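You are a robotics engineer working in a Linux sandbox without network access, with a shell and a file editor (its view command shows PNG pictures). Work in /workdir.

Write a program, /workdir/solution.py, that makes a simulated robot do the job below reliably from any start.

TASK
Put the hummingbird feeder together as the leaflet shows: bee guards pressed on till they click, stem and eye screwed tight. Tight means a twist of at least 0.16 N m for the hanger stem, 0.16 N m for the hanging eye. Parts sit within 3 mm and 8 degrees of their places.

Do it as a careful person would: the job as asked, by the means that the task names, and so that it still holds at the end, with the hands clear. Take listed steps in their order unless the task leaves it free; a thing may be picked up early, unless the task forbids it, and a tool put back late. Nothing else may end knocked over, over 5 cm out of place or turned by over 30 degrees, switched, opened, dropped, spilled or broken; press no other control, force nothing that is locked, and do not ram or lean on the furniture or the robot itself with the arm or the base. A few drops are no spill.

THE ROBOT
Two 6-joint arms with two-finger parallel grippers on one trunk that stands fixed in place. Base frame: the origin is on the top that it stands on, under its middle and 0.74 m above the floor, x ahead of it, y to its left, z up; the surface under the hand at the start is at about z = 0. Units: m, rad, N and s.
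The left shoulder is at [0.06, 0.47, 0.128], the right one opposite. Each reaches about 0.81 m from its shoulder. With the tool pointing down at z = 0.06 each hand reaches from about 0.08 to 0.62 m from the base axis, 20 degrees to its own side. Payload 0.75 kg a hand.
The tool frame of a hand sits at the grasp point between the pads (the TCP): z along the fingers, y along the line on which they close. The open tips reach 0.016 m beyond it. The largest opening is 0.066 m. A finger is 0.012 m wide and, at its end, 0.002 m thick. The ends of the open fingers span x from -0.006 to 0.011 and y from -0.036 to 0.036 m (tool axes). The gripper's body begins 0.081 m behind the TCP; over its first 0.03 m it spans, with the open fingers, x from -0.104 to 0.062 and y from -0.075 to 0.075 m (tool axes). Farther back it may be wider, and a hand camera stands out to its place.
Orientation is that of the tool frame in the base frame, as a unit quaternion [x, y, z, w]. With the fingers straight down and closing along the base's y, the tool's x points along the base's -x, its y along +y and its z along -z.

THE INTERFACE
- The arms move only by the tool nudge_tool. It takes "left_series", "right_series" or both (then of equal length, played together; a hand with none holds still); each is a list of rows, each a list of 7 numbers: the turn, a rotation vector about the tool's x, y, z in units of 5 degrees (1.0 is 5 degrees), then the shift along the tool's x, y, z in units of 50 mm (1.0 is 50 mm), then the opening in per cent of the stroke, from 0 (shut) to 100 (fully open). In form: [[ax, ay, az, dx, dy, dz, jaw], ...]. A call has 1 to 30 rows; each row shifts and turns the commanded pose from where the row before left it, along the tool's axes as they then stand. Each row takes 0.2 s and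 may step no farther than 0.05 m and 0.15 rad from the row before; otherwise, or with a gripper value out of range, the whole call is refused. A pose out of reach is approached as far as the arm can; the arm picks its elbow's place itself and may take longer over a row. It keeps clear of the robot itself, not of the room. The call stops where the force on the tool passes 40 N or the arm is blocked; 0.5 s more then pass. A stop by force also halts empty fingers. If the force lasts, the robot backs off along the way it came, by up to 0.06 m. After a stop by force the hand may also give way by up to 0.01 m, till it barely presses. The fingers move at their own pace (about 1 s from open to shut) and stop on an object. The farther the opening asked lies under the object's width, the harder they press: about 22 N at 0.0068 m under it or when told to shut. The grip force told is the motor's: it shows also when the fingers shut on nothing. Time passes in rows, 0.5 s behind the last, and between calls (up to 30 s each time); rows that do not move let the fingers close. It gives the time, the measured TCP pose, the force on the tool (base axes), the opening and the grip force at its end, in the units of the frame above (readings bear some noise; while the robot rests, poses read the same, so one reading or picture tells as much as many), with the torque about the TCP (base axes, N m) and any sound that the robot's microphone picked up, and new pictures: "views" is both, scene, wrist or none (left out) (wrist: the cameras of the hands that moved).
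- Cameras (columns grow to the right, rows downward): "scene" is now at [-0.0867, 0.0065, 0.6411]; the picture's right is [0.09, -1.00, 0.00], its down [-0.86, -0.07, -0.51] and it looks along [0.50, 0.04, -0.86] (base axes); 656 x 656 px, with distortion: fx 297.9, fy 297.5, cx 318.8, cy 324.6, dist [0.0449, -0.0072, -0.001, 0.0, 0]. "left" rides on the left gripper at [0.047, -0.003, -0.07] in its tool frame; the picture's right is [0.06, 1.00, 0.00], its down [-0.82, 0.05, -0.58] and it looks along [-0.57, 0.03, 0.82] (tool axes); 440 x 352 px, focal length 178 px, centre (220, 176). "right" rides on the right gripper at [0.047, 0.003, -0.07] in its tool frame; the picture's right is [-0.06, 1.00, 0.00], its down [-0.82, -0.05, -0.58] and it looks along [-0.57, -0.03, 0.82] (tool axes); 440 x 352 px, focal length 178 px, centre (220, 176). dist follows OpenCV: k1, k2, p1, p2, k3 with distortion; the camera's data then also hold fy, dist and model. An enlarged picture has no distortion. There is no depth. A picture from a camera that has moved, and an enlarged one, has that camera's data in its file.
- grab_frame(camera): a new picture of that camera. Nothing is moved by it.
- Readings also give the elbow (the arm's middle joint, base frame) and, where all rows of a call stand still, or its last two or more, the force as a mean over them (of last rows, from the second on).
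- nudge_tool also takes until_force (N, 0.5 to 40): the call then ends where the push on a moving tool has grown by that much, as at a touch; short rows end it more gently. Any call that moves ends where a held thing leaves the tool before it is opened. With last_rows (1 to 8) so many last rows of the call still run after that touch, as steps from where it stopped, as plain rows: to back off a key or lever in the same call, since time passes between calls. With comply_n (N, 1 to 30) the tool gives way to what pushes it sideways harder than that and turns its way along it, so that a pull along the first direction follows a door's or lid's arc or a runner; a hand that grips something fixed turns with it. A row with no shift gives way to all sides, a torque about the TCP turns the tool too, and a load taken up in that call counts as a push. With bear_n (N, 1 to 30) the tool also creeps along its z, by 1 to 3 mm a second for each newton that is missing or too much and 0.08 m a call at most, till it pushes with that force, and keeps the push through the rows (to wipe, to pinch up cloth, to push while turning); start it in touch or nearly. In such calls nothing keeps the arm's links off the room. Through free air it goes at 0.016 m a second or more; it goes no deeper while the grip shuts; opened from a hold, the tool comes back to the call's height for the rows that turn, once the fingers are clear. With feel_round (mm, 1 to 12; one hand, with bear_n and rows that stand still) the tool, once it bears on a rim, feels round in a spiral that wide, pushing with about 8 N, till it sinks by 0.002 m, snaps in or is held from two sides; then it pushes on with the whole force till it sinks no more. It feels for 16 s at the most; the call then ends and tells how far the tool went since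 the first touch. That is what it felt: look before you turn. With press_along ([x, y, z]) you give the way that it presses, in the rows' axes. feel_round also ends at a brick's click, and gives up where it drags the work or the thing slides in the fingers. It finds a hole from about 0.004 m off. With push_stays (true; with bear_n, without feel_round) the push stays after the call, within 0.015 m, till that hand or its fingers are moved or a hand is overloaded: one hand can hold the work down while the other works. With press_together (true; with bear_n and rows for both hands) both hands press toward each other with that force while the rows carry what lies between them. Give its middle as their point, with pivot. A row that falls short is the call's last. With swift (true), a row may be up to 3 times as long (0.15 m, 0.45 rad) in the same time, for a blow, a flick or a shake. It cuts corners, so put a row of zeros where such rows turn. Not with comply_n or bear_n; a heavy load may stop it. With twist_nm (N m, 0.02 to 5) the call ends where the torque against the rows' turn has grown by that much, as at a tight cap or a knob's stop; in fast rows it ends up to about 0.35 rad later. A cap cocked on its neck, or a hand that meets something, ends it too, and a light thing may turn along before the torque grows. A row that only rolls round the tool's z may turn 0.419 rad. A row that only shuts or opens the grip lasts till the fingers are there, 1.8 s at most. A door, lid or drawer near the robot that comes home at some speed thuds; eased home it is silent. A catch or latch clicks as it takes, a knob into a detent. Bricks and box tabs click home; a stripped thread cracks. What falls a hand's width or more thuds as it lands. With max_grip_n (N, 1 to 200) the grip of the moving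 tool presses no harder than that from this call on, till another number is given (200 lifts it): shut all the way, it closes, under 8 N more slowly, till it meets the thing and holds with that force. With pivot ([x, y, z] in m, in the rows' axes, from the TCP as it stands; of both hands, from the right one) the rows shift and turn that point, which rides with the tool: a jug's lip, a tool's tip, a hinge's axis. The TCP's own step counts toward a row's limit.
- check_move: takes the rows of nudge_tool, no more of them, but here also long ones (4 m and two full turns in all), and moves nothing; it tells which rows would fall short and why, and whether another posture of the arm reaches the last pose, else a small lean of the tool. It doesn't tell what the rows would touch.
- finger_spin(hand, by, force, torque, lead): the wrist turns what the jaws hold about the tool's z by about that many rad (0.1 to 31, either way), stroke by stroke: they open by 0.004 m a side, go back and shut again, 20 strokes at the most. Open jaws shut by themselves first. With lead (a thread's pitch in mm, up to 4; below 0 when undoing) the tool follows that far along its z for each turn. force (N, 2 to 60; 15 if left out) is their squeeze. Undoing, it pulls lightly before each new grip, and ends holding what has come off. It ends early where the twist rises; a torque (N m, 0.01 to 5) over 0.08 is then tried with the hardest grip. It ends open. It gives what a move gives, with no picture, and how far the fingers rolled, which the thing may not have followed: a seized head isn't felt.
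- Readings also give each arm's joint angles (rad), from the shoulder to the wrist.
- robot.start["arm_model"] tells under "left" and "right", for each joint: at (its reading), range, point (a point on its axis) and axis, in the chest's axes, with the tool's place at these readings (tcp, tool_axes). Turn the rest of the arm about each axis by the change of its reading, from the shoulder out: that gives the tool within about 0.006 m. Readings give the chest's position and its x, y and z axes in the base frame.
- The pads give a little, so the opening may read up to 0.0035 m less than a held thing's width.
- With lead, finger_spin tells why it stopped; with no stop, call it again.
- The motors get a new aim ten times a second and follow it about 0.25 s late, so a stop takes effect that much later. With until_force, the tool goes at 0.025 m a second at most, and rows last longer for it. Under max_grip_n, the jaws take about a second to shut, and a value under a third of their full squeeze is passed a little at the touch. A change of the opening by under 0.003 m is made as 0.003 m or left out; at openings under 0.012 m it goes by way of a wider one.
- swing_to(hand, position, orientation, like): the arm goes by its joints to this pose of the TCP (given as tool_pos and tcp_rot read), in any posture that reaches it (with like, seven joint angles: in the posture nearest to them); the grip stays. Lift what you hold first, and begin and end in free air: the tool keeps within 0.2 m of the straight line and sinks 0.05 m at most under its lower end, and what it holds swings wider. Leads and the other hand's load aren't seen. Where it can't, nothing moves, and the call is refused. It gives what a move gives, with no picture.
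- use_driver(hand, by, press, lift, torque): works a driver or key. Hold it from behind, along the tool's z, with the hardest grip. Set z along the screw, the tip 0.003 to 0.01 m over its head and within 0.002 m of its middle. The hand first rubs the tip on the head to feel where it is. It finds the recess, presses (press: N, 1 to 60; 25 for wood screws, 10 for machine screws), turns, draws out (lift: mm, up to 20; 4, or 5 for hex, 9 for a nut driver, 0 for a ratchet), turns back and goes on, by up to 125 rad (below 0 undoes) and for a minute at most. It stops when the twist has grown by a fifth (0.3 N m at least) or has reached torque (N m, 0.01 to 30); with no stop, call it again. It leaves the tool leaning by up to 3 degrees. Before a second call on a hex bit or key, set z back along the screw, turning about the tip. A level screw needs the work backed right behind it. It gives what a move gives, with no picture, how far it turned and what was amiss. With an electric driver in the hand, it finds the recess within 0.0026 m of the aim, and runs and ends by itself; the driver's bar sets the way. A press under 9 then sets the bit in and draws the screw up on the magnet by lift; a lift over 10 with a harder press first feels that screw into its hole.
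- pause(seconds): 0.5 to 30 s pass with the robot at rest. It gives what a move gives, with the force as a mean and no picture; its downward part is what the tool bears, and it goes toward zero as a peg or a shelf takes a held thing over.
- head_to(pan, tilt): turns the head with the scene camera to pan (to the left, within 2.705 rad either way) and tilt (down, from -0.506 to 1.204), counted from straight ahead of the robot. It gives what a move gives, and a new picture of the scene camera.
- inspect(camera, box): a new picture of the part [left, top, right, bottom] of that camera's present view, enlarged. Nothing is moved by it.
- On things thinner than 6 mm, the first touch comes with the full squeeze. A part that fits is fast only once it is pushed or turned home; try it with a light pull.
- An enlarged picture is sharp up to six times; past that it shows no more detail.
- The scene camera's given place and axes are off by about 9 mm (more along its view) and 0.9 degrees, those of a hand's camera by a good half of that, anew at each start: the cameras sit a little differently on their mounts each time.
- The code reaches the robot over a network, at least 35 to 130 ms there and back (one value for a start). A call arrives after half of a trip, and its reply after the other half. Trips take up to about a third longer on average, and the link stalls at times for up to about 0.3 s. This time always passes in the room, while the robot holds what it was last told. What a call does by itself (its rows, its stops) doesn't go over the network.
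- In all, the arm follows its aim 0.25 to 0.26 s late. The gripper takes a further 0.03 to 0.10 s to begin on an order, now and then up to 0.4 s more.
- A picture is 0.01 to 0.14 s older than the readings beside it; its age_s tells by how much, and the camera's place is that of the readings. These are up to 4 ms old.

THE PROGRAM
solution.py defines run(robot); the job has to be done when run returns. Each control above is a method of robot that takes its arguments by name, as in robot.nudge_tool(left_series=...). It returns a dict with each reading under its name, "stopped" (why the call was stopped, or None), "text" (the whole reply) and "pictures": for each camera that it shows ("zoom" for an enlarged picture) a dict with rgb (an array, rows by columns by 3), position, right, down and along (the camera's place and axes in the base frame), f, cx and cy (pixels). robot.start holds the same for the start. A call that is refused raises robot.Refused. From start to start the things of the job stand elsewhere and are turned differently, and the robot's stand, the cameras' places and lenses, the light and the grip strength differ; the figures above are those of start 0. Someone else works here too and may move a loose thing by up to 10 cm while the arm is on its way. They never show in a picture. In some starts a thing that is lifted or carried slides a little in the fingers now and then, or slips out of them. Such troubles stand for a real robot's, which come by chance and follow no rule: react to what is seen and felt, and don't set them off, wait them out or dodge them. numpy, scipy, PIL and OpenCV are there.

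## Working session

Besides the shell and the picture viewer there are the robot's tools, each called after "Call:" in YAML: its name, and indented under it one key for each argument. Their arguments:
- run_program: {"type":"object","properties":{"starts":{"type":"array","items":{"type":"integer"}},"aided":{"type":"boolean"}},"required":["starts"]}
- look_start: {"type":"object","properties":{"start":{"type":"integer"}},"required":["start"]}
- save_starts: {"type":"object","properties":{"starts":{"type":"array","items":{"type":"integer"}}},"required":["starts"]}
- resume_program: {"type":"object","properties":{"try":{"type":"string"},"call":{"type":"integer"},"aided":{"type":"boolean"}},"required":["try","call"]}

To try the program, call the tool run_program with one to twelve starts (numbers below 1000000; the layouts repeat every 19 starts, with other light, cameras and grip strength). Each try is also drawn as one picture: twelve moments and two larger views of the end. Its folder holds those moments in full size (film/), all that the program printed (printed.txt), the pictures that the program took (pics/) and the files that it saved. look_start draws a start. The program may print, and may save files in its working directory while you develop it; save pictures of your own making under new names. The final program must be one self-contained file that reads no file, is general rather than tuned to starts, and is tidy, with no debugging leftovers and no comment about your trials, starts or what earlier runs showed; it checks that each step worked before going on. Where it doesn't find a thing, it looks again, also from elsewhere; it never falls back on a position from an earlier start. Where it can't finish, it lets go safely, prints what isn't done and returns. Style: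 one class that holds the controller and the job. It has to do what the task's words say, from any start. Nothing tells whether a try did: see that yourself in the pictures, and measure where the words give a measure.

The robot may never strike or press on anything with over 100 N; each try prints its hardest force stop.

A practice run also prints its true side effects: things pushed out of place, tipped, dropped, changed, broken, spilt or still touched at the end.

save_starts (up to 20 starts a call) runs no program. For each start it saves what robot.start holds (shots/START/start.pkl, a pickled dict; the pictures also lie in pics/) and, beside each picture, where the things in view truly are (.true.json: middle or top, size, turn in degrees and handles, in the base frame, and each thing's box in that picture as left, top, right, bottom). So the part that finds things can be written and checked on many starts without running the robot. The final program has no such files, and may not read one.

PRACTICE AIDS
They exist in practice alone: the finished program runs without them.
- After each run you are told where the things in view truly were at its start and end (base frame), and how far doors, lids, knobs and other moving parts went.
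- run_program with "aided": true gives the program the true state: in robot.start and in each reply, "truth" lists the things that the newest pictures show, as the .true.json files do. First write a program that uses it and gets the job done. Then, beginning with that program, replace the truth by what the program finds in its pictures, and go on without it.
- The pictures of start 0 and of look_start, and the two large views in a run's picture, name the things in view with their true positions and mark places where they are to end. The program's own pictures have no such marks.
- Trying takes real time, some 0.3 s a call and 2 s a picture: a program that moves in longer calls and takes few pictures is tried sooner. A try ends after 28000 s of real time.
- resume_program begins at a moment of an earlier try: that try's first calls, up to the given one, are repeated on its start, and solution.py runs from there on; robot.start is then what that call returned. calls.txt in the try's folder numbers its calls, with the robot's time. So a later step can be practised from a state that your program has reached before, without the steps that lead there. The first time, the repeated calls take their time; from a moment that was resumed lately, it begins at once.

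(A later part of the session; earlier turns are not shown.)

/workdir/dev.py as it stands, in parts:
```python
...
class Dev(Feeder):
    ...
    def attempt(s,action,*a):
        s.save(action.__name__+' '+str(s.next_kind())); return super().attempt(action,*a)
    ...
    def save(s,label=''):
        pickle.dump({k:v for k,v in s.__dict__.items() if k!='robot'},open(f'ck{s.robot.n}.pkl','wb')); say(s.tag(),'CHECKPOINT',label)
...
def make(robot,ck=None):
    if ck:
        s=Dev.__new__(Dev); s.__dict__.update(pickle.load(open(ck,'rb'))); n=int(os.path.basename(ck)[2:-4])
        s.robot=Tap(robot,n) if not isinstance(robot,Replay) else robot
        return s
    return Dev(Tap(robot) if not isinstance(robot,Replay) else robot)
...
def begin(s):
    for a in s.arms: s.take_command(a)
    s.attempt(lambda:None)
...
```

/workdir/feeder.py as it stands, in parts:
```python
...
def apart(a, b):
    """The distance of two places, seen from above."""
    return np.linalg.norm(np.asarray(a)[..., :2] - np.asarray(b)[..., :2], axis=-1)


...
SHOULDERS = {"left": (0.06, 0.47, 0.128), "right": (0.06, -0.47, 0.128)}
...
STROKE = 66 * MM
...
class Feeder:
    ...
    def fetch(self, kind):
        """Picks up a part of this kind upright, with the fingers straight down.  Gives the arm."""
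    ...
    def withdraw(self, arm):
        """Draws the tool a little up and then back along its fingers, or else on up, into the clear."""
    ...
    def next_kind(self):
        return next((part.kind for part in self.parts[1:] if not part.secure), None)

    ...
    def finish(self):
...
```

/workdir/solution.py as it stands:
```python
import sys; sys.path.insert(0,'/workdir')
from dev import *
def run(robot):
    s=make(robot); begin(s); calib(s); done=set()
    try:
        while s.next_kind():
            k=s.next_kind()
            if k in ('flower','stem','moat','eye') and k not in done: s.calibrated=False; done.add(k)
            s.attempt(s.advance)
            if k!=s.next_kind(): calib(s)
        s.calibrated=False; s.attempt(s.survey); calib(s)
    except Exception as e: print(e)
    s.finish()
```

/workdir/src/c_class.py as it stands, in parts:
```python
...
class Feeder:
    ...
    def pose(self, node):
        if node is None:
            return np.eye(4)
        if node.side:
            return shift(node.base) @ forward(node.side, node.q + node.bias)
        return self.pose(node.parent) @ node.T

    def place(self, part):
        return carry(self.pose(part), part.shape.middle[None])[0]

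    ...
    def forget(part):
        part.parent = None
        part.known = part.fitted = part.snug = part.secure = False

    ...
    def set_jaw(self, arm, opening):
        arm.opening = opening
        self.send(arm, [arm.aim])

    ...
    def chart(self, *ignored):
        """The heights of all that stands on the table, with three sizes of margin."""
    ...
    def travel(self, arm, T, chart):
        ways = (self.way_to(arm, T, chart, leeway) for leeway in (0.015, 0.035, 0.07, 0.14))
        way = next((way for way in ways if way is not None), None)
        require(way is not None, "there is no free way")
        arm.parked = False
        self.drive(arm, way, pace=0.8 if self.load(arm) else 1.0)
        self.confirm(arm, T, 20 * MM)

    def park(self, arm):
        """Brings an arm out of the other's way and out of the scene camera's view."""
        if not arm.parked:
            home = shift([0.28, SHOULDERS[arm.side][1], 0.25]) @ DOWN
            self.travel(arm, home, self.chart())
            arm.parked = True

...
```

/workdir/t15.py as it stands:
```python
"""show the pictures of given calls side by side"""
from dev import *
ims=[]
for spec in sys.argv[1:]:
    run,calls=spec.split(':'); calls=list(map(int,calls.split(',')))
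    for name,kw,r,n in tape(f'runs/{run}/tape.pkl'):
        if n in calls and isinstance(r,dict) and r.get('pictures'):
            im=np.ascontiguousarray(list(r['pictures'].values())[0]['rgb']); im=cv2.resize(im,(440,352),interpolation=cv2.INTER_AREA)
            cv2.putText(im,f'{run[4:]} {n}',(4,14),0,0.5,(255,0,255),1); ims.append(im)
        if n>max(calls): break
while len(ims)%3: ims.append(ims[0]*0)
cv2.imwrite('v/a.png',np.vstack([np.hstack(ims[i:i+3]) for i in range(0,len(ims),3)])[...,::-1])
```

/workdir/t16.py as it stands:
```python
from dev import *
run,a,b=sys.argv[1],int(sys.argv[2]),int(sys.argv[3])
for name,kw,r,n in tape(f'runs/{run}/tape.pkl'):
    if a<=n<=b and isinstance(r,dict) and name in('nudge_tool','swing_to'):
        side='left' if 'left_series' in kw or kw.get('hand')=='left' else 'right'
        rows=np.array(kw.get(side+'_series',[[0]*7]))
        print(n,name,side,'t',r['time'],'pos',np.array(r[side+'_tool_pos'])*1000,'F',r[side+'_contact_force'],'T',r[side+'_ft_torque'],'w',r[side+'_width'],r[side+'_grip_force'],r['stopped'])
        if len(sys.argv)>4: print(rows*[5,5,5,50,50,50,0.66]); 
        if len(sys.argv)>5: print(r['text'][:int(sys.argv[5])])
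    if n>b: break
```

Call:
run_program:
  starts: [104,60,61,62]
  aided: true

```text
start 104: the program ran to its end; ended at 1245 s after 753 calls; force stops 0; side effects: none; picture: runs/034_start104/film.png
truly, at the start (base frame, m): feeder dish middle [0.332, 0.014, 0.032], turned 173.0 degrees; feeder cover middle [0.332, 0.386, 0.014], turned 31.0 degrees; feeder flower middle [0.253, -0.243, 0.008], turned -150.0 degrees; feeder flower middle [0.302, -0.352, 0.008], turned -41.0 degrees; feeder flower middle [0.157, -0.205, 0.008], turned -2.0 degrees; feeder flower middle [0.389, -0.167, 0.008], turned -85.0 degrees; feeder flower middle [0.161, 0.017, 0.008], turned -38.0 degrees; ant moat middle [0.142, -0.116, 0.012], turned -175.0 degrees; bee guard middle [0.447, 0.13, 0.008], turned 136.0 degrees; bee guard middle [0.299, -0.171, 0.008], turned -126.0 degrees; bee guard middle [0.206, -0.153, 0.008], turned -148.0 degrees; bee guard middle [0.456, -0.109, 0.008], turned -88.0 degrees; bee guard middle [0.316, -0.295, 0.008], turned 133.0 degrees; hanger stem middle [0.16, 0.147, 0.01], turned 76.0 degrees; hanging eye middle [0.308, 0.165, 0.008], turned 150.0 degrees; hummingbird feeder leaflet middle [0.637, -0.178, 0.133], turned -94.0 degrees
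truly, at the end (base frame, m): feeder cover middle [0.243, 0.003, 0.044], turned 17.0 degrees; feeder flower middle [0.26, -0.052, 0.041], turned -126.0 degrees; feeder flower middle [0.301, 0.002, 0.041], turned 89.0 degrees; feeder flower middle [0.196, 0.037, 0.041], turned -128.0 degrees; feeder flower middle [0.262, 0.058, 0.041], turned 88.0 degrees; feeder flower middle [0.196, -0.031, 0.041], turned 161.0 degrees; ant moat middle [0.244, 0.001, 0.118], turned 88.0 degrees; bee guard middle [0.197, 0.037, 0.057], turned 66.0 degrees; bee guard middle [0.301, 0.002, 0.057], turned -54.0 degrees; bee guard middle [0.26, -0.053, 0.057], turned -90.0 degrees; bee guard middle [0.262, 0.057, 0.057], turned -17.0 degrees; bee guard middle [0.196, -0.031, 0.057], turned 139.0 degrees; hanger stem middle [0.244, 0.002, 0.096], turned 50.0 degrees; hanging eye middle [0.244, 0.002, 0.155], turned 7.0 degrees
Setback: the stem has slipped out of the fingers
Setback: not found: stem
The feeder is put together.

start 60: the program ran to its end; ended at 1241 s after 740 calls; force stops 0; side effects: none; picture: runs/034_start60/film.png
truly, at the start (base frame, m): feeder dish middle [0.332, 0.174, 0.032], turned 123.0 degrees; feeder cover middle [0.447, 0.443, 0.014], turned -89.0 degrees; feeder flower middle [0.368, -0.161, 0.008], turned -20.0 degrees; feeder flower middle [0.469, -0.318, 0.008], turned 38.0 degrees; feeder flower middle [0.061, -0.246, 0.008], turned 102.0 degrees; feeder flower middle [0.208, -0.28, 0.008], turned -76.0 degrees; feeder flower middle [0.264, -0.06, 0.008], turned 2.0 degrees; ant moat middle [0.454, -0.01, 0.012], turned -33.0 degrees; bee guard middle [0.216, -0.031, 0.008], turned -165.0 degrees; bee guard middle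 [0.41, -0.249, 0.008], turned -168.0 degrees; bee guard middle [0.262, 0.018, 0.008], turned -74.0 degrees; bee guard middle [0.288, -0.354, 0.008], turned -94.0 degrees; bee guard middle [0.046, -0.121, 0.008], turned 98.0 degrees; hanger stem middle [0.55, 0.254, 0.01], turned -55.0 degrees; hanging eye middle [0.238, -0.21, 0.008], turned 59.0 degrees; hummingbird feeder leaflet middle [0.623, -0.234, 0.133], turned -85.0 degrees
truly, at the end (base frame, m): feeder cover middle [0.235, -0.01, 0.044], turned 100.0 degrees; feeder flower middle [0.183, 0.015, 0.041], turned -43.0 degrees; feeder flower middle [0.195, -0.052, 0.041], turned 171.0 degrees; feeder flower middle [0.244, 0.047, 0.041], turned 29.0 degrees; feeder flower middle [0.262, -0.062, 0.041], turned -46.0 degrees; feeder flower middle [0.292, -0.001, 0.041], turned 28.0 degrees; ant moat middle [0.235, -0.011, 0.118], turned -83.0 degrees; bee guard middle [0.243, 0.047, 0.057], turned -155.0 degrees; bee guard middle [0.194, -0.052, 0.057], turned -155.0 degrees; bee guard middle [0.292, -0.001, 0.057], turned -70.0 degrees; bee guard middle [0.183, 0.015, 0.057], turned -151.0 degrees; bee guard middle [0.262, -0.062, 0.057], turned -133.0 degrees; hanger stem middle [0.236, -0.011, 0.096], turned 141.0 degrees; hanging eye middle [0.236, -0.011, 0.155], turned -25.0 degrees; hummingbird feeder leaflet middle [0.623, -0.234, 0.133], turned -85.0 degrees
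Setback: the left camera doesn't agree with the arm's model
The feeder is put together.

start 61: the program ran to its end; ended at 1130 s after 681 calls; force stops 0; side effects: none; picture: runs/034_start61/film.png
truly, at the start (base frame, m): feeder dish middle [0.342, 0.068, 0.032], turned -96.0 degrees; feeder cover middle [0.335, 0.406, 0.014], turned 160.0 degrees; feeder flower middle [0.192, 0.23, 0.008], turned 14.0 degrees; feeder flower middle [0.197, -0.169, 0.008], turned 5.0 degrees; feeder flower middle [0.053, 0.077, 0.008], turned -123.0 degrees; feeder flower middle [0.132, -0.256, 0.008], turned -159.0 degrees; feeder flower middle [0.37, -0.168, 0.008], turned 30.0 degrees; ant moat middle [0.166, 0.072, 0.012], turned -178.0 degrees; bee guard middle [0.516, 0.115, 0.008], turned -131.0 degrees; bee guard middle [0.307, -0.153, 0.008], turned -50.0 degrees; bee guard middle [0.239, -0.101, 0.008], turned -51.0 degrees; bee guard middle [0.287, -0.088, 0.008], turned 31.0 degrees; bee guard middle [0.368, -0.087, 0.008], turned 130.0 degrees; hanger stem middle [0.568, 0.226, 0.01], turned 150.0 degrees; hanging eye middle [0.122, -0.16, 0.008], turned 43.0 degrees; hummingbird feeder leaflet middle [0.538, -0.256, 0.133], turned -94.0 degrees
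truly, at the end (base frame, m): feeder cover middle [0.228, 0.003, 0.044], turned 39.0 degrees; feeder flower middle [0.225, 0.061, 0.041], turned 38.0 degrees; feeder flower middle [0.264, -0.042, 0.041], turned 37.0 degrees; feeder flower middle [0.282, 0.023, 0.041], turned 110.0 degrees; feeder flower middle [0.172, 0.018, 0.041], turned 113.0 degrees; feeder flower middle [0.196, -0.045, 0.041], turned -34.0 degrees; ant moat middle [0.228, 0.003, 0.118], turned 92.0 degrees; bee guard middle [0.282, 0.023, 0.057], turned -160.0 degrees; bee guard middle [0.172, 0.018, 0.057], turned -113.0 degrees; bee guard middle [0.264, -0.042, 0.057], turned 76.0 degrees; bee guard middle [0.196, -0.046, 0.057], turned 95.0 degrees; bee guard middle [0.225, 0.061, 0.057], turned 99.0 degrees; hanger stem middle [0.229, 0.004, 0.096], turned 130.0 degrees; hanging eye middle [0.229, 0.004, 0.155], turned -8.0 degrees; hummingbird feeder leaflet middle [0.538, -0.256, 0.133], turned -94.0 degrees
Setback: the cover isn't as it was seen
The feeder is put together.

start 62: the program ran to its end; ended at 1225 s after 714 calls; force stops 0; side effects: none; picture: runs/034_start62/film.png
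truly, at the start (base frame, m): feeder dish middle [0.388, 0.108, 0.032], turned 8.0 degrees; feeder cover middle [0.291, 0.463, 0.014], turned -64.0 degrees; feeder flower middle [0.209, -0.265, 0.008], turned 14.0 degrees; feeder flower middle [0.399, -0.173, 0.008], turned 119.0 degrees; feeder flower middle [0.069, -0.063, 0.008], turned 180.0 degrees; feeder flower middle [0.145, -0.227, 0.008], turned 83.0 degrees; feeder flower middle [0.147, 0.026, 0.008], turned -66.0 degrees; ant moat middle [0.338, 0.25, 0.012], turned -32.0 degrees; bee guard middle [0.086, -0.13, 0.008], turned 31.0 degrees; bee guard middle [0.319, -0.091, 0.008], turned -22.0 degrees; bee guard middle [0.269, 0.037, 0.008], turned -166.0 degrees; bee guard middle [0.239, 0.084, 0.008], turned 106.0 degrees; bee guard middle [0.322, -0.161, 0.008], turned -150.0 degrees; hanger stem middle [0.489, 0.343, 0.01], turned 68.0 degrees; hanging eye middle [0.289, -0.037, 0.008], turned -110.0 degrees; hummingbird feeder leaflet middle [0.616, -0.116, 0.133], turned -92.0 degrees
truly, at the end (base frame, m): feeder cover middle [0.22, -0.011, 0.044], turned 164.0 degrees; feeder flower middle [0.172, 0.022, 0.041], turned 19.0 degrees; feeder flower middle [0.174, -0.046, 0.041], turned 91.0 degrees; feeder flower middle [0.277, -0.009, 0.041], turned 93.0 degrees; feeder flower middle [0.239, -0.065, 0.041], turned 93.0 degrees; feeder flower middle [0.236, 0.044, 0.041], turned 91.0 degrees; ant moat middle [0.219, -0.011, 0.118], turned -125.0 degrees; bee guard middle [0.278, -0.01, 0.057], turned -136.0 degrees; bee guard middle [0.239, -0.066, 0.057], turned 36.0 degrees; bee guard middle [0.172, 0.022, 0.057], turned 139.0 degrees; bee guard middle [0.236, 0.045, 0.057], turned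 -18.0 degrees; bee guard middle [0.174, -0.047, 0.057], turned 138.0 degrees; hanger stem middle [0.219, -0.01, 0.096], turned 126.0 degrees; hanging eye middle [0.219, -0.01, 0.155], turned -174.0 degrees
The feeder is put together.
```

```bash
cd /workdir; for d in runs/034*; do echo $d; grep -E "look_around|^left bias|^right bias" $d/dev.txt | awk '/look_around/{printf "%s", substr($4,1,1); next} {print ""; print}' | grep -v '^$' | sed 's/sd \[[^]]*\] base/base/' | cut -c1-170; done; grep -n -B12 -A40 "has slipped" runs/034_start104/dev.txt | grep -v "tint" | cut -c1-170 | head -120
```

```text
runs/034_start104
TTTTTTTTTT
left bias [-11.99   1.58  -0.32  37.34  38.63 -49.04] base [-4.38  0.68 -0.92] mount [ 52.09  -3.9  -70.1 ] sd [0.56 0.7  0.74]
right bias [  9.58   3.83  -5.2  -11.13  -8.57  43.48] base [-12.03   1.19  -1.82] mount [ 49.75  -1.06 -62.71] sd [0.56 0.62 0.73]
left bias [-13.57   4.71  -3.4   37.25  39.72 -50.34] base [-4.06  1.18 -0.6 ] mount [ 51.83  -3.84 -70.16] sd [0.5  0.57 0.65]
right bias [  9.56   3.93  -5.61 -11.25  -8.33  43.63] base [-12.06   1.3   -1.87] mount [ 49.64  -1.07 -62.43] sd [0.56 0.62 0.71]
TTTTTTTTTT
left bias [ -9.73   2.01   3.02  37.08  34.47 -49.6 ] base [-1.89  3.02  1.05] mount [ 52.16  -3.64 -68.88] sd [0.54 0.56 0.64]
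right bias [  8.07   2.31  -0.57 -13.4  -12.35  40.94] base [-8.43  5.47 -0.2 ] mount [ 49.6   -0.91 -62.17] sd [0.51 0.51 0.61]
left bias [ -9.76   1.9    3.07  36.97  34.73 -49.  ] base [-1.6   2.92  0.93] mount [ 52.18  -3.61 -68.98] sd [0.53 0.53 0.63]
right bias [  7.96   1.58  -0.16 -13.39 -11.83  41.48] base [-8.37  5.6  -0.49] mount [ 49.69  -0.93 -62.32] sd [0.49 0.49 0.6 ]
TTTTTTTTTT
left bias [ -1.     3.05   3.15  35.21  33.8  -49.09] base [-6.1   2.76  0.78] mount [ 52.36  -3.86 -69.92] sd [0.51 0.48 0.63]
right bias [ 11.3    2.49  -0.04 -12.66  -8.35  35.3 ] base [-7.61  6.5  -0.96] mount [ 50.22  -0.32 -63.5 ] sd [0.51 0.56 0.67]
TTTTTTTTTT
left bias [  0.63   3.13  -0.06  37.47  35.68 -40.73] base [-1.68 -0.61 -0.45] mount [ 52.35  -3.46 -70.04] sd [0.57 0.61 0.71]
right bias [  9.05   0.4    4.17 -11.14 -11.7   39.06] base [-2.63  3.51  0.29] mount [ 50.54  -0.59 -62.43] sd [0.54 0.54 0.65]
TTTTTTTTTT
left bias [ -9.21   3.22   0.77  35.24  33.   -48.72] base [6.3  1.39 0.25] mount [ 52.2   -3.66 -69.89] sd [0.52 0.51 0.63]
right bias [  7.96   0.76  -4.15 -11.43 -10.64  38.74] base [-0.73  1.13 -2.25] mount [ 50.56  -0.91 -62.54] sd [0.6  0.91 1.15]
TTTTTTTTTT
left bias [-11.09  -2.93   0.92  37.65  37.76 -47.38] base [ 1.18  1.32 -2.71] mount [ 52.56  -3.87 -70.03] sd [0.68 0.77 0.99]
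right bias [ 15.02   3.73   0.39 -12.51 -19.81  43.43] base [-4.74 -0.36 -1.85] mount [ 49.83  -1.19 -65.1 ] sd [0.64 1.57 2.57]
runs/034_start60
TTTTTTTTTT
left bias [ -7.68   7.64  -5.39  55.74 -17.95  16.2 ] base [-21.39  -7.1   -0.74] mount [ 48.41  -4.08 -73.76] sd [0.69 0.83 0.81]
right bias [ 0.52 -1.04  1.84  0.1  12.9  29.29] base [-9.68 -2.66 -1.82] mount [ 48.77  -0.72 -75.6 ] sd [0.54 0.65 0.76]
left bias [ -7.86  11.86  -5.74  54.97 -21.    14.71] base [-21.56  -6.99   1.8 ] mount [ 48.58  -4.11 -73.06] sd [0.55 0.62 0.69]
right bias [ 1.08 -1.21  1.91  0.26 13.1  28.82] base [-9.43 -3.41 -1.8 ] mount [ 48.82  -0.74 -75.72] sd [0.54 0.65 0.75]
TTTTTTTTTT
left bias [ -9.66   5.68  -6.81  53.43 -17.49  15.22] base [-24.53  -8.42   0.51] mount [ 48.53  -3.79 -71.21] sd [0.68 0.73 0.91]
right bias [ 1.59  2.27  1.54  0.55  9.41 29.22] base [-14.1   -4.57   0.62] mount [ 48.49  -0.88 -74.62] sd [0.54 0.55 0.72]
left bias [-11.1    5.62  -4.91  53.79 -18.69  13.61] base [-24.26  -8.41   0.86] mount [ 48.66  -4.06 -71.25] sd [0.6  0.66 0.86]
right bias [ 2.27  1.84  2.76  0.54  8.88 29.9 ] base [-14.01  -4.85   0.56] mount [ 48.66  -0.86 -74.86] sd [0.51 0.48 0.65]
TTTTTTTTTT
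left bias [-11.61   4.74  -2.52  54.37 -18.04  10.33] base [-18.71  -5.24   0.27] mount [ 49.33  -4.05 -72.12] sd [0.5  0.55 0.68]
right bias [ 4.8   2.79  2.47 -0.88 10.   32.41] base [-8.14 -2.2   1.85] mount [ 50.66  -1.18 -74.09] sd [0.65 0.69 0.82]
TTTTTTTTTT
left bias [ -9.63   5.9   -7.44  53.5  -16.88  14.21] base [-23.2   -4.63  -0.36] mount [ 49.58  -3.91 -71.56] sd [0.54 0.62 0.7 ]
right bias [ 0.25  0.84 -0.92  0.11 11.66 29.87] base [-13.62  -2.42   0.11] mount [ 49.42  -0.64 -74.56] sd [0.55 0.63 0.76]
TTTTTTTTTT
left bias [ -5.99   7.71  -5.78  56.57 -19.24  17.81] base [-23.83  -4.96  -0.19] mount [ 49.08  -4.08 -73.38] sd [0.6  0.71 0.9 ]
right bias [ 5.35  3.6   0.48  1.4   9.13 34.46] base [-10.35  -2.97   1.35] mount [ 50.05  -0.82 -74.63] sd [0.53 0.58 0.71]
TTTTTFTTTFTTTTTFTTTT
left bias [ -8.26   3.23  -6.06  53.95 -19.5   12.59] base [-12.64  -3.19  -1.26] mount [ 48.96  -4.38 -71.76] sd [0.69 1.08 1.04]
right bias [ 0.06 -4.06  1.86  0.01 16.42 27.2 ] base [-0.22  0.34 -1.1 ] mount [ 49.22  -0.36 -73.98] sd [0.72 1.07 1.83]
runs/034_start61
TTTTTTTTTT
left bias [-16.94   4.73   6.05  79.53  22.69  46.94] base [-1.7  -4.98 -0.82] mount [ 53.88  -8.21 -75.21] sd [0.6  0.7  0.77]
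right bias [ -5.62  -3.61   0.66  27.06 -14.58 -37.95] base [-4.99  0.4  -1.87] mount [ 42.91  -0.64 -65.42] sd [0.53 0.57 0.66]
left bias [-22.48  14.14  -4.09  78.79  24.23  43.24] base [-0.34 -2.54  1.  ] mount [ 53.55  -8.19 -74.62] sd [0.51 0.58 0.7 ]
right bias [ -7.16  -3.72   0.13  27.23 -13.67 -37.69] base [-6.03  0.33 -2.33] mount [ 42.78  -0.59 -65.47] sd [0.52 0.55 0.64]
TTTTTTTTTT
left bias [-23.73   9.05   1.95  79.52  22.68  41.12] base [ 0.76 -6.26 -0.56] mount [ 54.12  -8.3  -75.11] sd [0.5  0.47 0.55]
right bias [ -8.    -2.58   0.53  24.84 -15.09 -36.41] base [-7.53 -2.13 -1.27] mount [ 42.4   -0.26 -64.9 ] sd [0.48 0.54 0.65]
left bias [-24.88   6.8    4.36  79.55  22.69  40.84] base [ 1.56 -6.82 -0.86] mount [ 54.1   -8.29 -75.22] sd [0.5  0.46 0.55]
right bias [ -8.74  -3.27   0.88  24.97 -15.09 -36.68] base [-7.72 -2.19 -1.43] mount [ 42.5   -0.2  -64.88] sd [0.45 0.51 0.64]
TTTTTTTTTT
left bias [-21.2   11.2   11.68  79.24   6.84  42.52] base [ 2.16 -4.92  6.42] mount [ 54.64  -8.16 -72.52] sd [0.56 0.62 0.67]
right bias [ -4.48  -3.78   0.59  25.74 -15.41 -37.88] base [-2.19 -1.39 -1.14] mount [ 42.6   -0.   -64.56] sd [0.53 0.61 0.69]
TTTTTTTTTT
left bias [-13.09  11.4    0.8   76.11  23.13  43.51] base [-2.88 -2.5   0.87] mount [ 54.1   -8.15 -74.98] sd [0.57 0.58 0.65]
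right bias [ -0.55  -1.84   1.94  26.77 -15.71 -38.91] base [-2.4   1.74  0.01] mount [ 43.17  -0.01 -65.34] sd [0.53 0.57 0.7 ]
TTTTTTTTTT
left bias [-8.66  8.26 -1.   75.15 22.99 47.4 ] base [-3.79 -0.57 -1.1 ] mount [ 53.9   -7.99 -74.96] sd [0.64 0.74 0.95]
right bias [  3.4   -5.9    0.52  27.11 -15.8  -35.8 ] base [-0.33  1.84 -2.92] mount [ 43.03   0.19 -65.66] sd [0.48 0.54 0.68]
TTTTTTTTTT
left bias [17.76  6.62 -1.11 74.98 26.09 43.95] base [-8.   -9.39 -2.7 ] mount [ 54.47  -8.04 -75.51] sd [0.68 0.82 1.07]
right bias [-20.71   3.65  -2.42  23.21 -15.57 -23.  ] base [-6.65  1.88 -0.73] mount [ 43.75   0.47 -67.8 ] sd [0.72 1.06 1.87]
runs/034_start62
TTTTTTTTTT
left bias [  1.02   3.42  -8.64  18.84 -59.82 -65.49] base [-16.21   0.37   0.58] mount [ 48.96  -2.38 -76.86] sd [0.68 0.72 0.76]
right bias [-7.15 -6.44  7.22 46.67 -3.2  -8.04] base [ 4.52 -0.77  0.07] mount [ 51.19   4.21 -75.09] sd [0.62 0.62 0.76]
left bias [  0.53   0.77 -10.76  19.06 -55.83 -66.25] base [-16.95   0.41  -1.61] mount [ 48.63  -2.88 -77.06] sd [0.54 0.51 0.61]
right bias [-7.35 -7.06  7.87 46.89 -3.57 -8.74] base [ 3.59 -0.17  0.09] mount [ 50.96   4.33 -74.57] sd [0.6  0.61 0.7 ]
TTTTTTTTTT
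left bias [  7.82   3.5   -8.38  18.29 -63.3  -64.17] base [-19.42  -0.26  -0.19] mount [ 49.44  -2.53 -76.71] sd [0.55 0.54 0.66]
right bias [-3.25 -5.13  6.46 45.86 -3.71 -8.39] base [ 5.9  -1.42 -0.16] mount [ 51.04   3.44 -75.09] sd [0.59 0.57 0.67]
left bias [  6.9    3.47  -9.04  18.19 -62.12 -64.75] base [-18.92  -0.12  -0.44] mount [ 49.43  -2.66 -76.8 ] sd [0.53 0.53 0.65]
right bias [-5.01 -5.23  8.09 45.94 -4.41 -9.89] base [ 5.84 -0.78  0.31] mount [ 51.35   3.55 -75.05] sd [0.53 0.5  0.63]
TTTTTTTTTT
left bias [  3.58  -0.52  -4.74  20.03 -63.07 -63.84] base [-10.17   3.18  -1.59] mount [ 50.02  -3.23 -77.45] sd [0.57 0.73 0.92]
right bias [-5.85 -5.86  4.18 45.39  0.59 -5.76] base [11.89  2.68 -0.93] mount [ 51.66   4.16 -75.21] sd [0.59 0.83 0.96]
TTTTTTTTTT
left bias [  3.69   0.85  -9.31  20.17 -57.87 -63.15] base [-12.83   2.24  -1.92] mount [ 49.8   -3.07 -77.16] sd [0.62 0.61 0.67]
right bias [-6.99 -5.09  0.32 44.5   1.45 -6.34] base [ 8.41  1.68 -1.77] mount [ 51.78   3.95 -75.  ] sd [0.63 0.81 0.96]
TTTTTTTTTT
left bias [  2.69   1.67 -10.34  17.47 -59.79 -61.9 ] base [-12.46   2.45  -1.89] mount [ 48.37  -2.74 -77.7 ] sd [0.62 0.84 0.91]
right bias [ -5.46  -7.64  13.27  45.32 -11.22  -5.7 ] base [8.94 0.32 1.99] mount [ 51.06   4.2  -73.9 ] sd [0.52 0.69 0.85]
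TTTTTTTTTT
left bias [ -1.84  -4.25  -4.31  17.55 -64.66 -63.89] base [-9.72  1.75 -2.63] mount [ 48.97  -3.6  -76.94] sd [0.66 0.78 0.93]
right bias [-1.03 -7.17 -1.62 48.37 -3.56  4.28] base [ 8.37 -4.31 -2.23] mount [ 51.57   4.05 -72.53] sd [0.7  1.08 1.88]
820-[341 540s]   go l 4 [181 226  42] e [-0.3  0.9 -3.5] dq [-3  5  1  9 -9 12] F [-0.7, 0.5, -0.8]
821-[342 542s]   go l 2 [181 225  39] e [0.3 0.6 1.6] dq [ 1 -4 -1  3  4  1] F [-0.8, 4.1, 7.8]
822-[344 545s]   go l 5 [181 227  85] e [-0.   1.9 -4.9] dq [ 1 12  4  8 -6  8] F [-0.5, 0.8, -0.9]
823-[344 545s] pick left stem12 [174 225  20]/180
824-[345 549s]   go l 15 [171 226 120] e [-3.6  0.4  0.4] dq [-11  -8   6   1  -1  -3] F [0.8, -1.7, -0.1]
825-[346 549s]   obs left z3.5 stem12 True share 0.75/235 d [-0.28  0.63  0.14] [-0. -0. -0.] err [-10.5   5.7  -0. ] tilt 0
826-[346 549s]   recog stem12 0:0.75/0 0:0.76/0 96:0.07/0 0:0.75/0 now 0 true 0
827-[347 551s]   go l 8 [173 224  19] e [-1.6 -1.7 -0.5] dq [-6  2  0 -4 -5  7] F [0.0, -0.1, 0.7]
828-[348 552s]   go l 1 [174 226  19] e [-1.  -0.  -0.4] dq [-5  1  0  3  1 -5] F [0.4, -0.1, 0.3]
829-[349 553s]   grip stem12 w 24.8 N 32.9
830-[350 553s]   obs left z1.0 stem12 True share 0.94/196 d [ 0.01  0.69 -0.46] [0.  0.1 0.8] err [-10.6   5.9  -0.1] tilt 0
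831-[351 555s]   EXTRA {'stopped in row 5 (left hand)': 'the held thing left the tool; the commanded pose is now the measured one'}
832:[353 556s] pick RAISED RuntimeError('the stem has slipped out of the fingers') 
833-[353 556s] FREE HANDS
834-[354 558s] withdraw left
835-[355 559s]   go l 4 [170 229  88] e [-1.   1.9 -2.1] dq [ 0  3  5 -1  2 -3] F [1.0, -0.4, -3.0]
836-[355 559s] survey
837-[356 565s]   go l 26 [278 470 247] e [-2.3 -0.2 -3. ] dq [ 1 -5 14 -3 -4 -2] F [-0.6, -0.6, -1.3]
838-[357 566s] take_stock
839-[358 566s]   obs scene z3.2 cover1 True share 0.95/1340 d [-0.02 -0.01  0.11] [0.1 0.  0. ] err [-8.8  6.5 -0.5] tilt 0
840-[358 566s] track 0.0 0.0 ('cover', [0.272, -0.001, 0.044], -80.0, 0) ('stem', [0.289, 0.457, 0.234], 155.0, 15)
```

```bash
cd /workdir && sed -n 840,935p runs/034_start104/dev.txt | grep -v tint | cut -c1-190; python3 t16.py 034_start104 350 356 1 400 2>&1 | cut -c1-400 | head -30; grep -n "stem" src/a_geometry.py
```

```text
[358 566s] track 0.0 0.0 ('cover', [0.272, -0.001, 0.044], -80.0, 0) ('stem', [0.289, 0.457, 0.234], 155.0, 15)
[367 584s]   go l 6 [408 471 186] e [-2.3  0.9 -1.6] dq [ 2 -3  8  1  1  3] F [-1.6, -0.4, -2.7]
[370 589s]   go l 9 [428 213 187] e [-0.9  1.1 -0.8] dq [ 2  0  3 -3  4  5] F [-2.7, 2.6, -2.8]
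[373 595s]   go l 10 [317 102 188] e [-1.3  0.7 -0. ] dq [-4 -2  3  6  3 -3] F [0.5, -0.4, -1.6]
[376 602s]   go l 14 [181 140 188] e [ 1.3 -1.6  0.5] dq [  3   7 -10  -2   5   0] F [1.7, -3.3, -1.7]
[380 609s]   EXTRA {'heard': 'thud'}
[380 609s]   go l 13 [280 473 252] e [0.  2.6 2.3] dq [11  0 -8  1  7  1] F [1.2, -0.9, 1.3]
[381 612s]   go r 6 [ 408 -469  185] e [-1.5  1.2 -2.6] dq [ 3 -2 11  1 -7  2] F [-2.8, 0.4, -1.2]
[386 616s]   go r 9 [ 427 -211  189] e [-1.2  0.9  1.2] dq [ 3 -1 -3 -1  5 -6] F [-2.8, -1.7, -1.2]
[389 621s]   go r 10 [316 -99 189] e [-1.6  2.   0.7] dq [ 5  0 -2  2 -2  4] F [0.6, 1.2, 0.8]
[393 625s]   go r 14 [ 180 -141  188] e [ 0.3 -0.4 -0.4] dq [ 2 -2  4 -6 -5  4] F [1.0, 1.6, -0.4]
[395 625s] survey RAISED RuntimeError('not found: stem') 
[395 625s] FREE HANDS
[396 628s] withdraw right
[397 630s]   go r 4 [ 179 -142  218] e [-0.9 -1.  -1.3] dq [ 0 -2  6  2 -1 -1] F [0.8, -0.3, -1.5]
[397 630s] survey
[398 633s]   go r 13 [ 278 -472  250] e [-2.4 -1.5  0.4] dq [-12  -8   5   5   3  -5] F [3.0, 0.7, 1.1]
[399 634s] take_stock
[400 634s]   obs scene z3.2 cover1 True share 0.94/1343 d [ 0.17 -0.08 -0.01] [ 0. -0.  0.] err [-8.6  6.6 -0.5] tilt 0
[400 634s] track 0.0 0.2 ('cover', [0.272, -0.001, 0.044], -80.0, 0)
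351 nudge_tool left t 554.8 pos [175.7 215.   59.2] F [0.0, -0.1, -2.3] T [-0.04, -0.01, 0.0] w 0.0144 32.7 stopped in row 5 (left hand): the held thing left the tool; the commanded pose is now the measured one
[[ -1.     0.23   0.16  -1.64   4.81  -9.74   0.  ]
 [ -0.02  -0.07   0.37  -0.32   0.6  -13.88   0.  ]
 [ -0.06  -0.22  -0.04  -0.84   0.73 -13.87   0.  ]
 [ -0.01  -0.03   0.04  -0.18   0.27  -6.4    0.  ]
 [ -0.    -0.     0.     0.    -0.     0.     0.  ]]
time: 554.8
left_tool_pos: [0.1757, 0.215, 0.0592]
left_tcp_rot: [0.995, 0.1, -0.004, 0.02]
left_contact_force: [0.0, -0.1, -2.3]
left_ft_torque: [-0.04, -0.01, 0.0]
left_width: 0.0144
left_grip_force: 32.7
left_joint angles: [1.131, -0.103, 0.0, 2.292, 0.026, 0.918, -1.827]
left_elbow: [0.072, 0.444, 0.4332]
right_tool_pos: [0.2854, -0.4799, 0.2497]
right_tcp_rot: [-0.014, 1.0, 0.007, -0.003]
rig
352 swing_to left t 555.6 pos [175.8 214.6  59.3] F [-0.9, -0.7, -1.0] T [-0.04, 0.01, 0.0] w 0.0144 32.9 None
[[0. 0. 0. 0. 0. 0. 0.]]
time: 555.6
left_tool_pos: [0.1758, 0.2146, 0.0593]
left_tcp_rot: [0.995, 0.099, -0.004, 0.022]
left_contact_force: [-0.9, -0.7, -1.0]
left_ft_torque: [-0.04, 0.01, 0.0]
left_width: 0.0144
left_grip_force: 32.9
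left_joint angles: [1.131, -0.103, 0.0, 2.292, 0.026, 0.915, -1.827]
left_elbow: [0.072, 0.444, 0.4332]
right_tool_pos: [0.2854, -0.4799, 0.2497]
242:    "stem": solid("gold", [turned([(12.41, 0), (12.41, 15.7)]), turned([(6.07, 1), (6.07, 54)]),
265:    "stem": kind_of_part(1, 0.8, 0, {0: (9, 5.5, 24.8), 96: (33, 7, 12.1)}, (), "dish", (0, 0, 52), 11.2, 35, True),
266:    "moat": kind_of_part(1, 0.2, 0, {0: (13, 8, 51.8), 90: (11, 8, 51.8)}, (20,), "stem", (0, 0, 54), 33.9, 17),
267:    "eye": kind_of_part(1, 0.3, 180, {0: (8, 4.5, 21.3), 104: (32.7, 4, 34.5)}, (), "stem", (0, 0, 78), 9.9, 35, True),
```

```bash
cd /workdir && python3 t16.py 034_start104 353 382 2>&1 | cut -c1-200 | head -40; sed -n 242,244p src/a_geometry.py; python3 t15.py 034_start104:350,368,371,377,358,400; sed -n 935,1000p runs/034_start104/dev.txt | grep -v tint | cut -c1-190 | head -20
```

```text
353 swing_to right t 556.4 pos [ 285.4 -479.9  249.7] F [-0.3, 0.5, -0.7] T [-0.02, 0.0, 0.0] w 0.0306 0.1 None
354 nudge_tool left t 557.5 pos [175.8 214.6  59.4] F [0.0, 0.2, 0.1] T [-0.02, -0.02, 0.02] w 0.0264 0.6 None
355 nudge_tool left t 559.1 pos [174.2 216.4  89.4] F [1.0, -0.4, -3.0] T [-0.05, -0.02, -0.02] w 0.0264 0.0 None
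356 nudge_tool left t 565.3 pos [290.7 460.2 248.5] F [-0.6, -0.6, -1.3] T [-0.02, -0.03, -0.01] w 0.0264 0.1 None
367 nudge_tool left t 584.4 pos [421.1 461.6 188.2] F [-1.6, -0.4, -2.7] T [-0.02, 0.04, 0.02] w 0.0264 0.0 None
370 nudge_tool left t 589.2 pos [436.2 200.7 189.2] F [-2.7, 2.6, -2.8] T [-0.01, -0.07, -0.01] w 0.0264 0.2 None
373 nudge_tool left t 595.0 pos [321.9  89.5 190. ] F [0.5, -0.4, -1.6] T [0.01, -0.02, 0.01] w 0.0264 0.0 None
376 nudge_tool left t 601.5 pos [183.6 127.3 190.3] F [1.7, -3.3, -1.7] T [0.03, -0.01, 0.03] w 0.0264 0.0 None
380 nudge_tool left t 609.4 pos [293.1 463.  253.9] F [1.2, -0.9, 1.3] T [0.03, 0.02, 0.04] w 0.0264 0.0 None
381 nudge_tool right t 611.5 pos [ 414.8 -476.8  187.2] F [-2.8, 0.4, -1.2] T [0.01, 0.04, 0.02] w 0.0306 0.0 None
    "stem": solid("gold", [turned([(12.41, 0), (12.41, 15.7)]), turned([(6.07, 1), (6.07, 54)]),
                           turned([(8.7, 50), (8.7, 54)]),
                           turned([(2.83, 50), (2.83, 86.9), (1.9, 87.9)], sides=16)]),
[403 634s]   obs scene z4.0 stem12 True share 0.96/168 d [-2.24 -0.02 -0.57] [-1.   2.7 -0.5] err [-11.9   6.    0.5] tilt 94
[403 634s] advance
[403 634s] slide_feeder [array([0.26, 0.  , 0.  ])] -2.2689280275926285
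[404 641s]   go l 17 [266   7  93] e [-0.1  1.6 -0.1] dq [-1 -7 12  5 -6 -2] F [-1.1, 3.0, -0.3]
[405 641s]   obs left z1.0 cover1 True share 0.90/706 d [-0.21 -0.24 -0.04] [0.1 0.  0.1] err [-8.5  6.2 -0.5] tilt 0
[405 641s] track 0.1 0.3 ('cover', [0.272, -0.001, 0.044], -80.0, 0)
[406 643s]   go l 5 [266   5  56] e [-0.7 -0.3  1.7] dq [  0  -9  10  -3 -11   0] F [0.3, 0.3, 0.8]
[407 644s]   go l 1 [266   5  55] e [0.3 0.  0.7] dq [ 0 -1  0  1  0  0] F [0.1, 0.6, 0.7]
[411 660s]   go l 63 [258   0  55] e [0.5 1.3 0. ] dq [0 0 0 6 5 6] F [-1.2, 2.7, -1.1]
```

View /workdir/v/a.png

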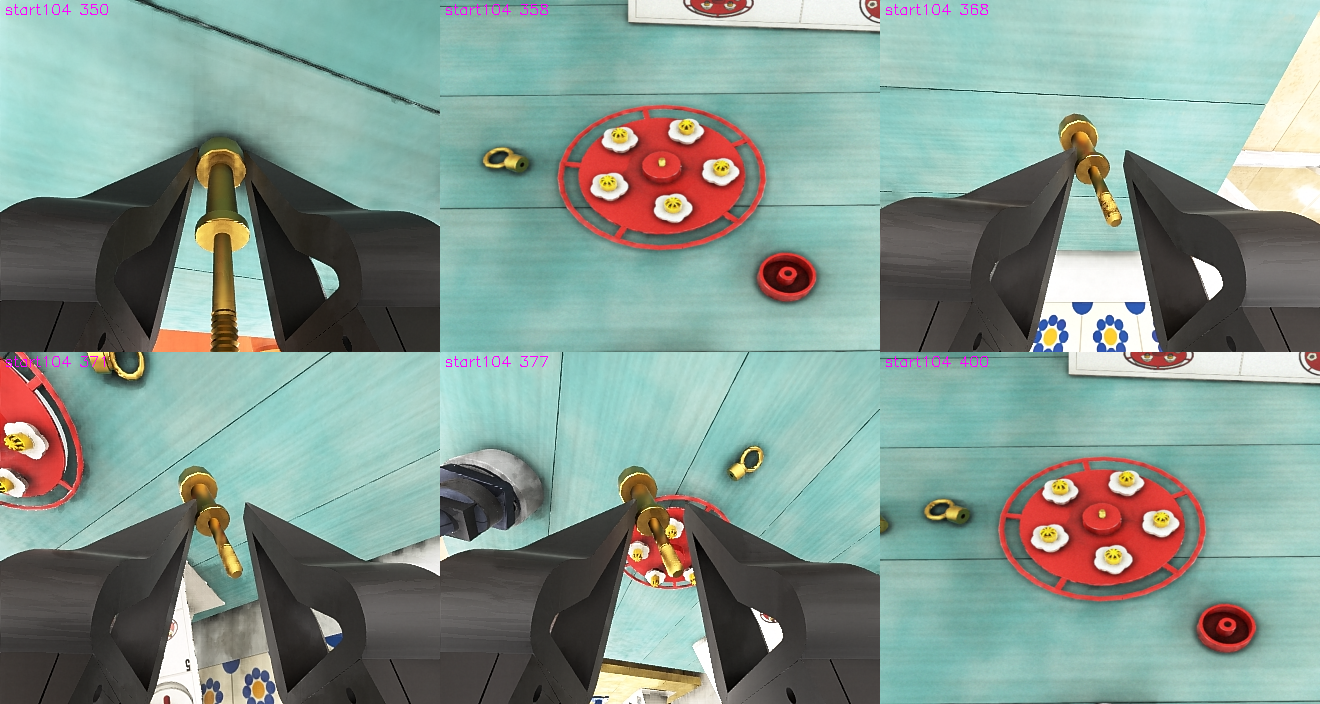

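```bash
cd /workdir && sed -n 195,304p src/a_geometry.py
```

```text
    """The corners of a convex piece with these (radius, height) pairs."""
    a = np.arange(sides) * 2 * np.pi / sides
    return np.concatenate([np.c_[at[0] + r * np.cos(a), at[1] + r * np.sin(a), np.full(sides, z)]
                           for r, z in profile])


def around(piece, count, phase=0):
    return list(carry(turn(Z, phase + np.arange(count) * 2 * np.pi / count), piece))


def hoop(radius, tube, count):
    section = turned([(tube, 0)], (radius, 0), 12)[:, [0, 2, 1]]
    return around(np.r_[section, carry(turn(Z, 2 * np.pi / count), section)], count)


def solid(colour, sharp, rough=()):
    """A shape of convex pieces.  The outline of the rough ones is trusted less."""
    pieces = list(sharp) + list(rough)
    ends = np.cumsum([0] + [len(piece) for piece in pieces])
    points = np.concatenate(pieces) * MM
    low, high = points.min(0), points.max(0)
    return Record(colour=colour, points=points, pieces=[slice(*e) for e in zip(ends, ends[1:])],
                  trust=np.where(np.arange(len(points)) < ends[len(sharp)], 1, 0.15),
                  middle=(low + high) / 2, radius=(high - low).max() / 2, top=high[2])


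PEG_CIRCLE, DECK = 57.8, 3.4  # where the cover's pegs stand
STUD = turned([(2.85, 29), (2.85, 62.2), (1.9, 63.2)], sides=16)
POST = turned([(9.84, 3.6), (9.84, 28.8)])
BOWL = turned([(62, 0), (78.6, 20), (78.9, 29.1)], sides=60)
SHAPES = {
    "dish": solid("warm", [POST, STUD]),
    "bowl": solid("white", [BOWL]),
    "stud": solid("gold", [turned([(2.85, 52.5), (2.85, 62.2), (1.9, 63.2)], sides=16)]),
    "tip": solid("gold", [turned([(2.83, 78.5), (2.83, 86.9), (1.9, 87.9)], sides=16)]),
    "cover": solid(
        "red",
        [turned([(82.8, 0), (82.8, 3.4)], sides=90), turned([(19, 0), (19, 23)])]
        + around(box_faces((80, -2.93, 0), (100.6, 2.93, 3.2), 30) / MM, 5, 36 * DEG),
        around(turned([(3.9, 0), (3.9, 25), (2.5, 28)], (PEG_CIRCLE, 0), 12), 5)
        + [piece + [0, 0, 2.5] for piece in hoop(100.64, 2.85, 40)]),
    "flower": solid(
        "white",
        [turned([(9.59, 0), (9.59, 15)])]
        + around(np.r_[turned([(9.97, 15)], (8.44, 0)), turned([(9.1, 8.07)], (7.9, 0))], 5, 18 * DEG)),
    "guard": solid("gold", [turned([(8.04, 0), (8.04, 9.75), (5.63, 14.7), (1, 16)])]),
    "moat": solid("red", [turned([(25.9, 0), (25.9, 20.9)], sides=60), turned([(6.5, 1), (6.5, 24)])]),
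    "stem": solid("gold", [turned([(12.41, 0), (12.41, 15.7)]), turned([(6.07, 1), (6.07, 54)]),
                           turned([(8.7, 50), (8.7, 54)]),
                           turned([(2.83, 50), (2.83, 86.9), (1.9, 87.9)], sides=16)]),
    "eye": solid("gold", [turned([(10.65, 0), (10.65, 13.3)]), turned([(7.8, 1), (7.8, 17.6)])]
                 + [piece[:, [0, 2, 1]] + [0, 0, 32.68] for piece in hoop(14.37, 2.91, 24)]),
}


def kind_of_part(count, weight, period, grips, topples=(), base=None, seat=None, entry=0, hover=0, threaded=False):
    """weight: in N.  period: the turn about its axis after which a part looks the same (0: round).
    grips: for each lean at which it can rest, (height on the axis, distance from the fingertips, width).
    topples: leans from which it falls upright.  base, seat: where it belongs.
    entry: how far above the seat it meets its peg or rod.  hover: how far above that it is aimed."""
    return Record(**locals())


KINDS = {
    "dish": kind_of_part(1, 2.5, 0, {0: (19, 11, 19.7)}),
    "cover": kind_of_part(1, 1.2, 72, {0: (14, 7, 38)}, (), "dish", (0, 0, 29), 34.2, 16),
    "flower": kind_of_part(5, 0, 72, {0: (11.5, 8, 35.5), 90: (11.5, 6, 36), 180: (11.5, 2, 35.5)}, (20, 90, 100),
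                           "cover", (PEG_CIRCLE, 0, DECK), 24.6, 17),
    "guard": kind_of_part(5, 0, 0, {0: (7, 3.5, 16), 90: (6, 6, 16), 180: (5, 4, 16)}, (15, 25, 95, 105),
                          "cover", (PEG_CIRCLE, 0, 18.4), 9.6, 17),
    "stem": kind_of_part(1, 0.8, 0, {0: (9, 5.5, 24.8), 96: (33, 7, 12.1)}, (), "dish", (0, 0, 52), 11.2, 35, True),
    "moat": kind_of_part(1, 0.2, 0, {0: (13, 8, 51.8), 90: (11, 8, 51.8)}, (20,), "stem", (0, 0, 54), 33.9, 17),
    "eye": kind_of_part(1, 0.3, 180, {0: (8, 4.5, 21.3), 104: (32.7, 4, 34.5)}, (), "stem", (0, 0, 78), 9.9, 35, True),
}


def posture(kind, T):
    """Of the leans at which a part can rest, the nearest to that of T, in degrees."""
    return min(KINDS[kind].grips, key=lambda tilt: abs(tilt * DEG - lean(T)))


def lies(kind, T):
    return posture(kind, T) % 180 > 0


def resting(kind, place, yaw, tilt=0, spin=90):
    """The pose of a part on the table with its middle over a place, its axis leaning toward yaw."""
    T = turn(Z, yaw * DEG) @ turn(Y, tilt * DEG) @ turn(Z, spin * DEG)
    shape = SHAPES[kind]
    lowest = carry(T, shape.points)[..., 2].min(-1) if tilt else 0
    middle = carry(T, shape.middle[None])[..., 0, :]
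    middle[..., 2] = lowest
    return shift(place - middle) @ T


def grasps(kind, T, tilt=0, skew=0):
    """The tool poses that grip a part at T, and the width that they grip.  tilt: about the line on which
    the fingers close.  skew: about the axis of the round piece by which a lying part is taken."""
    height, depth, width = np.array(KINDS[kind].grips[posture(kind, T)]) * MM
    if lies(kind, T):
        yaws = heading(T[:3, 2]) + np.array([0, np.pi])
    else:
        yaws = heading(T[:3, 0]) + np.arange(0, 360, {"flower": 36, "eye": 180}.get(kind, 15)) * DEG
    across = -MM if KINDS[kind].threaded and not lies(kind, T) else -PAD_X  # a screw goes by the wrist's axis
    poses = (shift((T @ rise(height))[:3, 3]) @ turn(Z, yaws) @ turn(Z if kind == "eye" else X, skew * DEG)
             @ DOWN @ turn(Y, tilt * DEG) @ shift([across, 0, depth - TIP_Z]))
    tips = carry(poses, fingers(width + PLAY)[:, 0].reshape(-1, 3))[..., 2].min(-1)
    floor = carry(T, SHAPES[kind].points)[:, 2].min() + 1.5 * MM
    poses[:, 2, 3] += np.maximum(floor - tips, 0)
    return poses, width
```

```bash
cd /workdir && cat > drop_solution.py <<'E'
import sys; sys.path.insert(0,'/workdir')
from dev import *
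PLAN={0:('dish',0.15),1:('dish',0.09),2:('dish',0.04),3:('guard',0.04),4:('stem',0.05),5:('moat',0.03),6:('eye',0.07),7:('dish',0.012),8:('flower',0.01),9:('dish',0.12)}
def run(robot):
    s=make(robot); begin(s)
    kind,d=PLAN[int(os.getcwd().split('start')[-1])%10]
    s.attempt(s.set_dish)
    arm=[]; s.attempt(lambda:arm.append(s.fetch('cover'))); arm=arm[0]; sh=np.array(SHOULDERS[arm.side])
    p=min((p for p in s.parts if p.kind==kind),key=lambda p:abs(apart(s.place(p),sh)-0.4))
    u=(sh-s.place(p))*[1,1,0]; u/=np.linalg.norm(u)
    T=s.pose(arm.tool).copy(); T[:3,3]=s.place(p)*[1,1,0]+d*u+[0,0,0.105]
    s.travel(arm,T,s.chart()); s.set_jaw(arm,STROKE); s.forget(s.cover); s.withdraw(arm); s.park(arm); s.save('dropped')
    F.TRIES=int(open('/workdir/tries').read())
    try:
        s.attempt(s.survey)
        while not s.cover.secure or s.next_kind()=='flower' and not s.parts[2].fitted and F.TRIES>1 and not any(p.fitted for p in s.parts[2:]): s.attempt(s.advance)
        s.attempt(s.survey)
    except Exception as e: print(e)
    print(kind,d,[(t['centre'],t['tilt']) for t in s.robot.last['truth'] if 'cover' in t['name']])
    s.finish()
E
cp drop_solution.py solution.py; echo 1 > tries
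```

```text
(no output)
```

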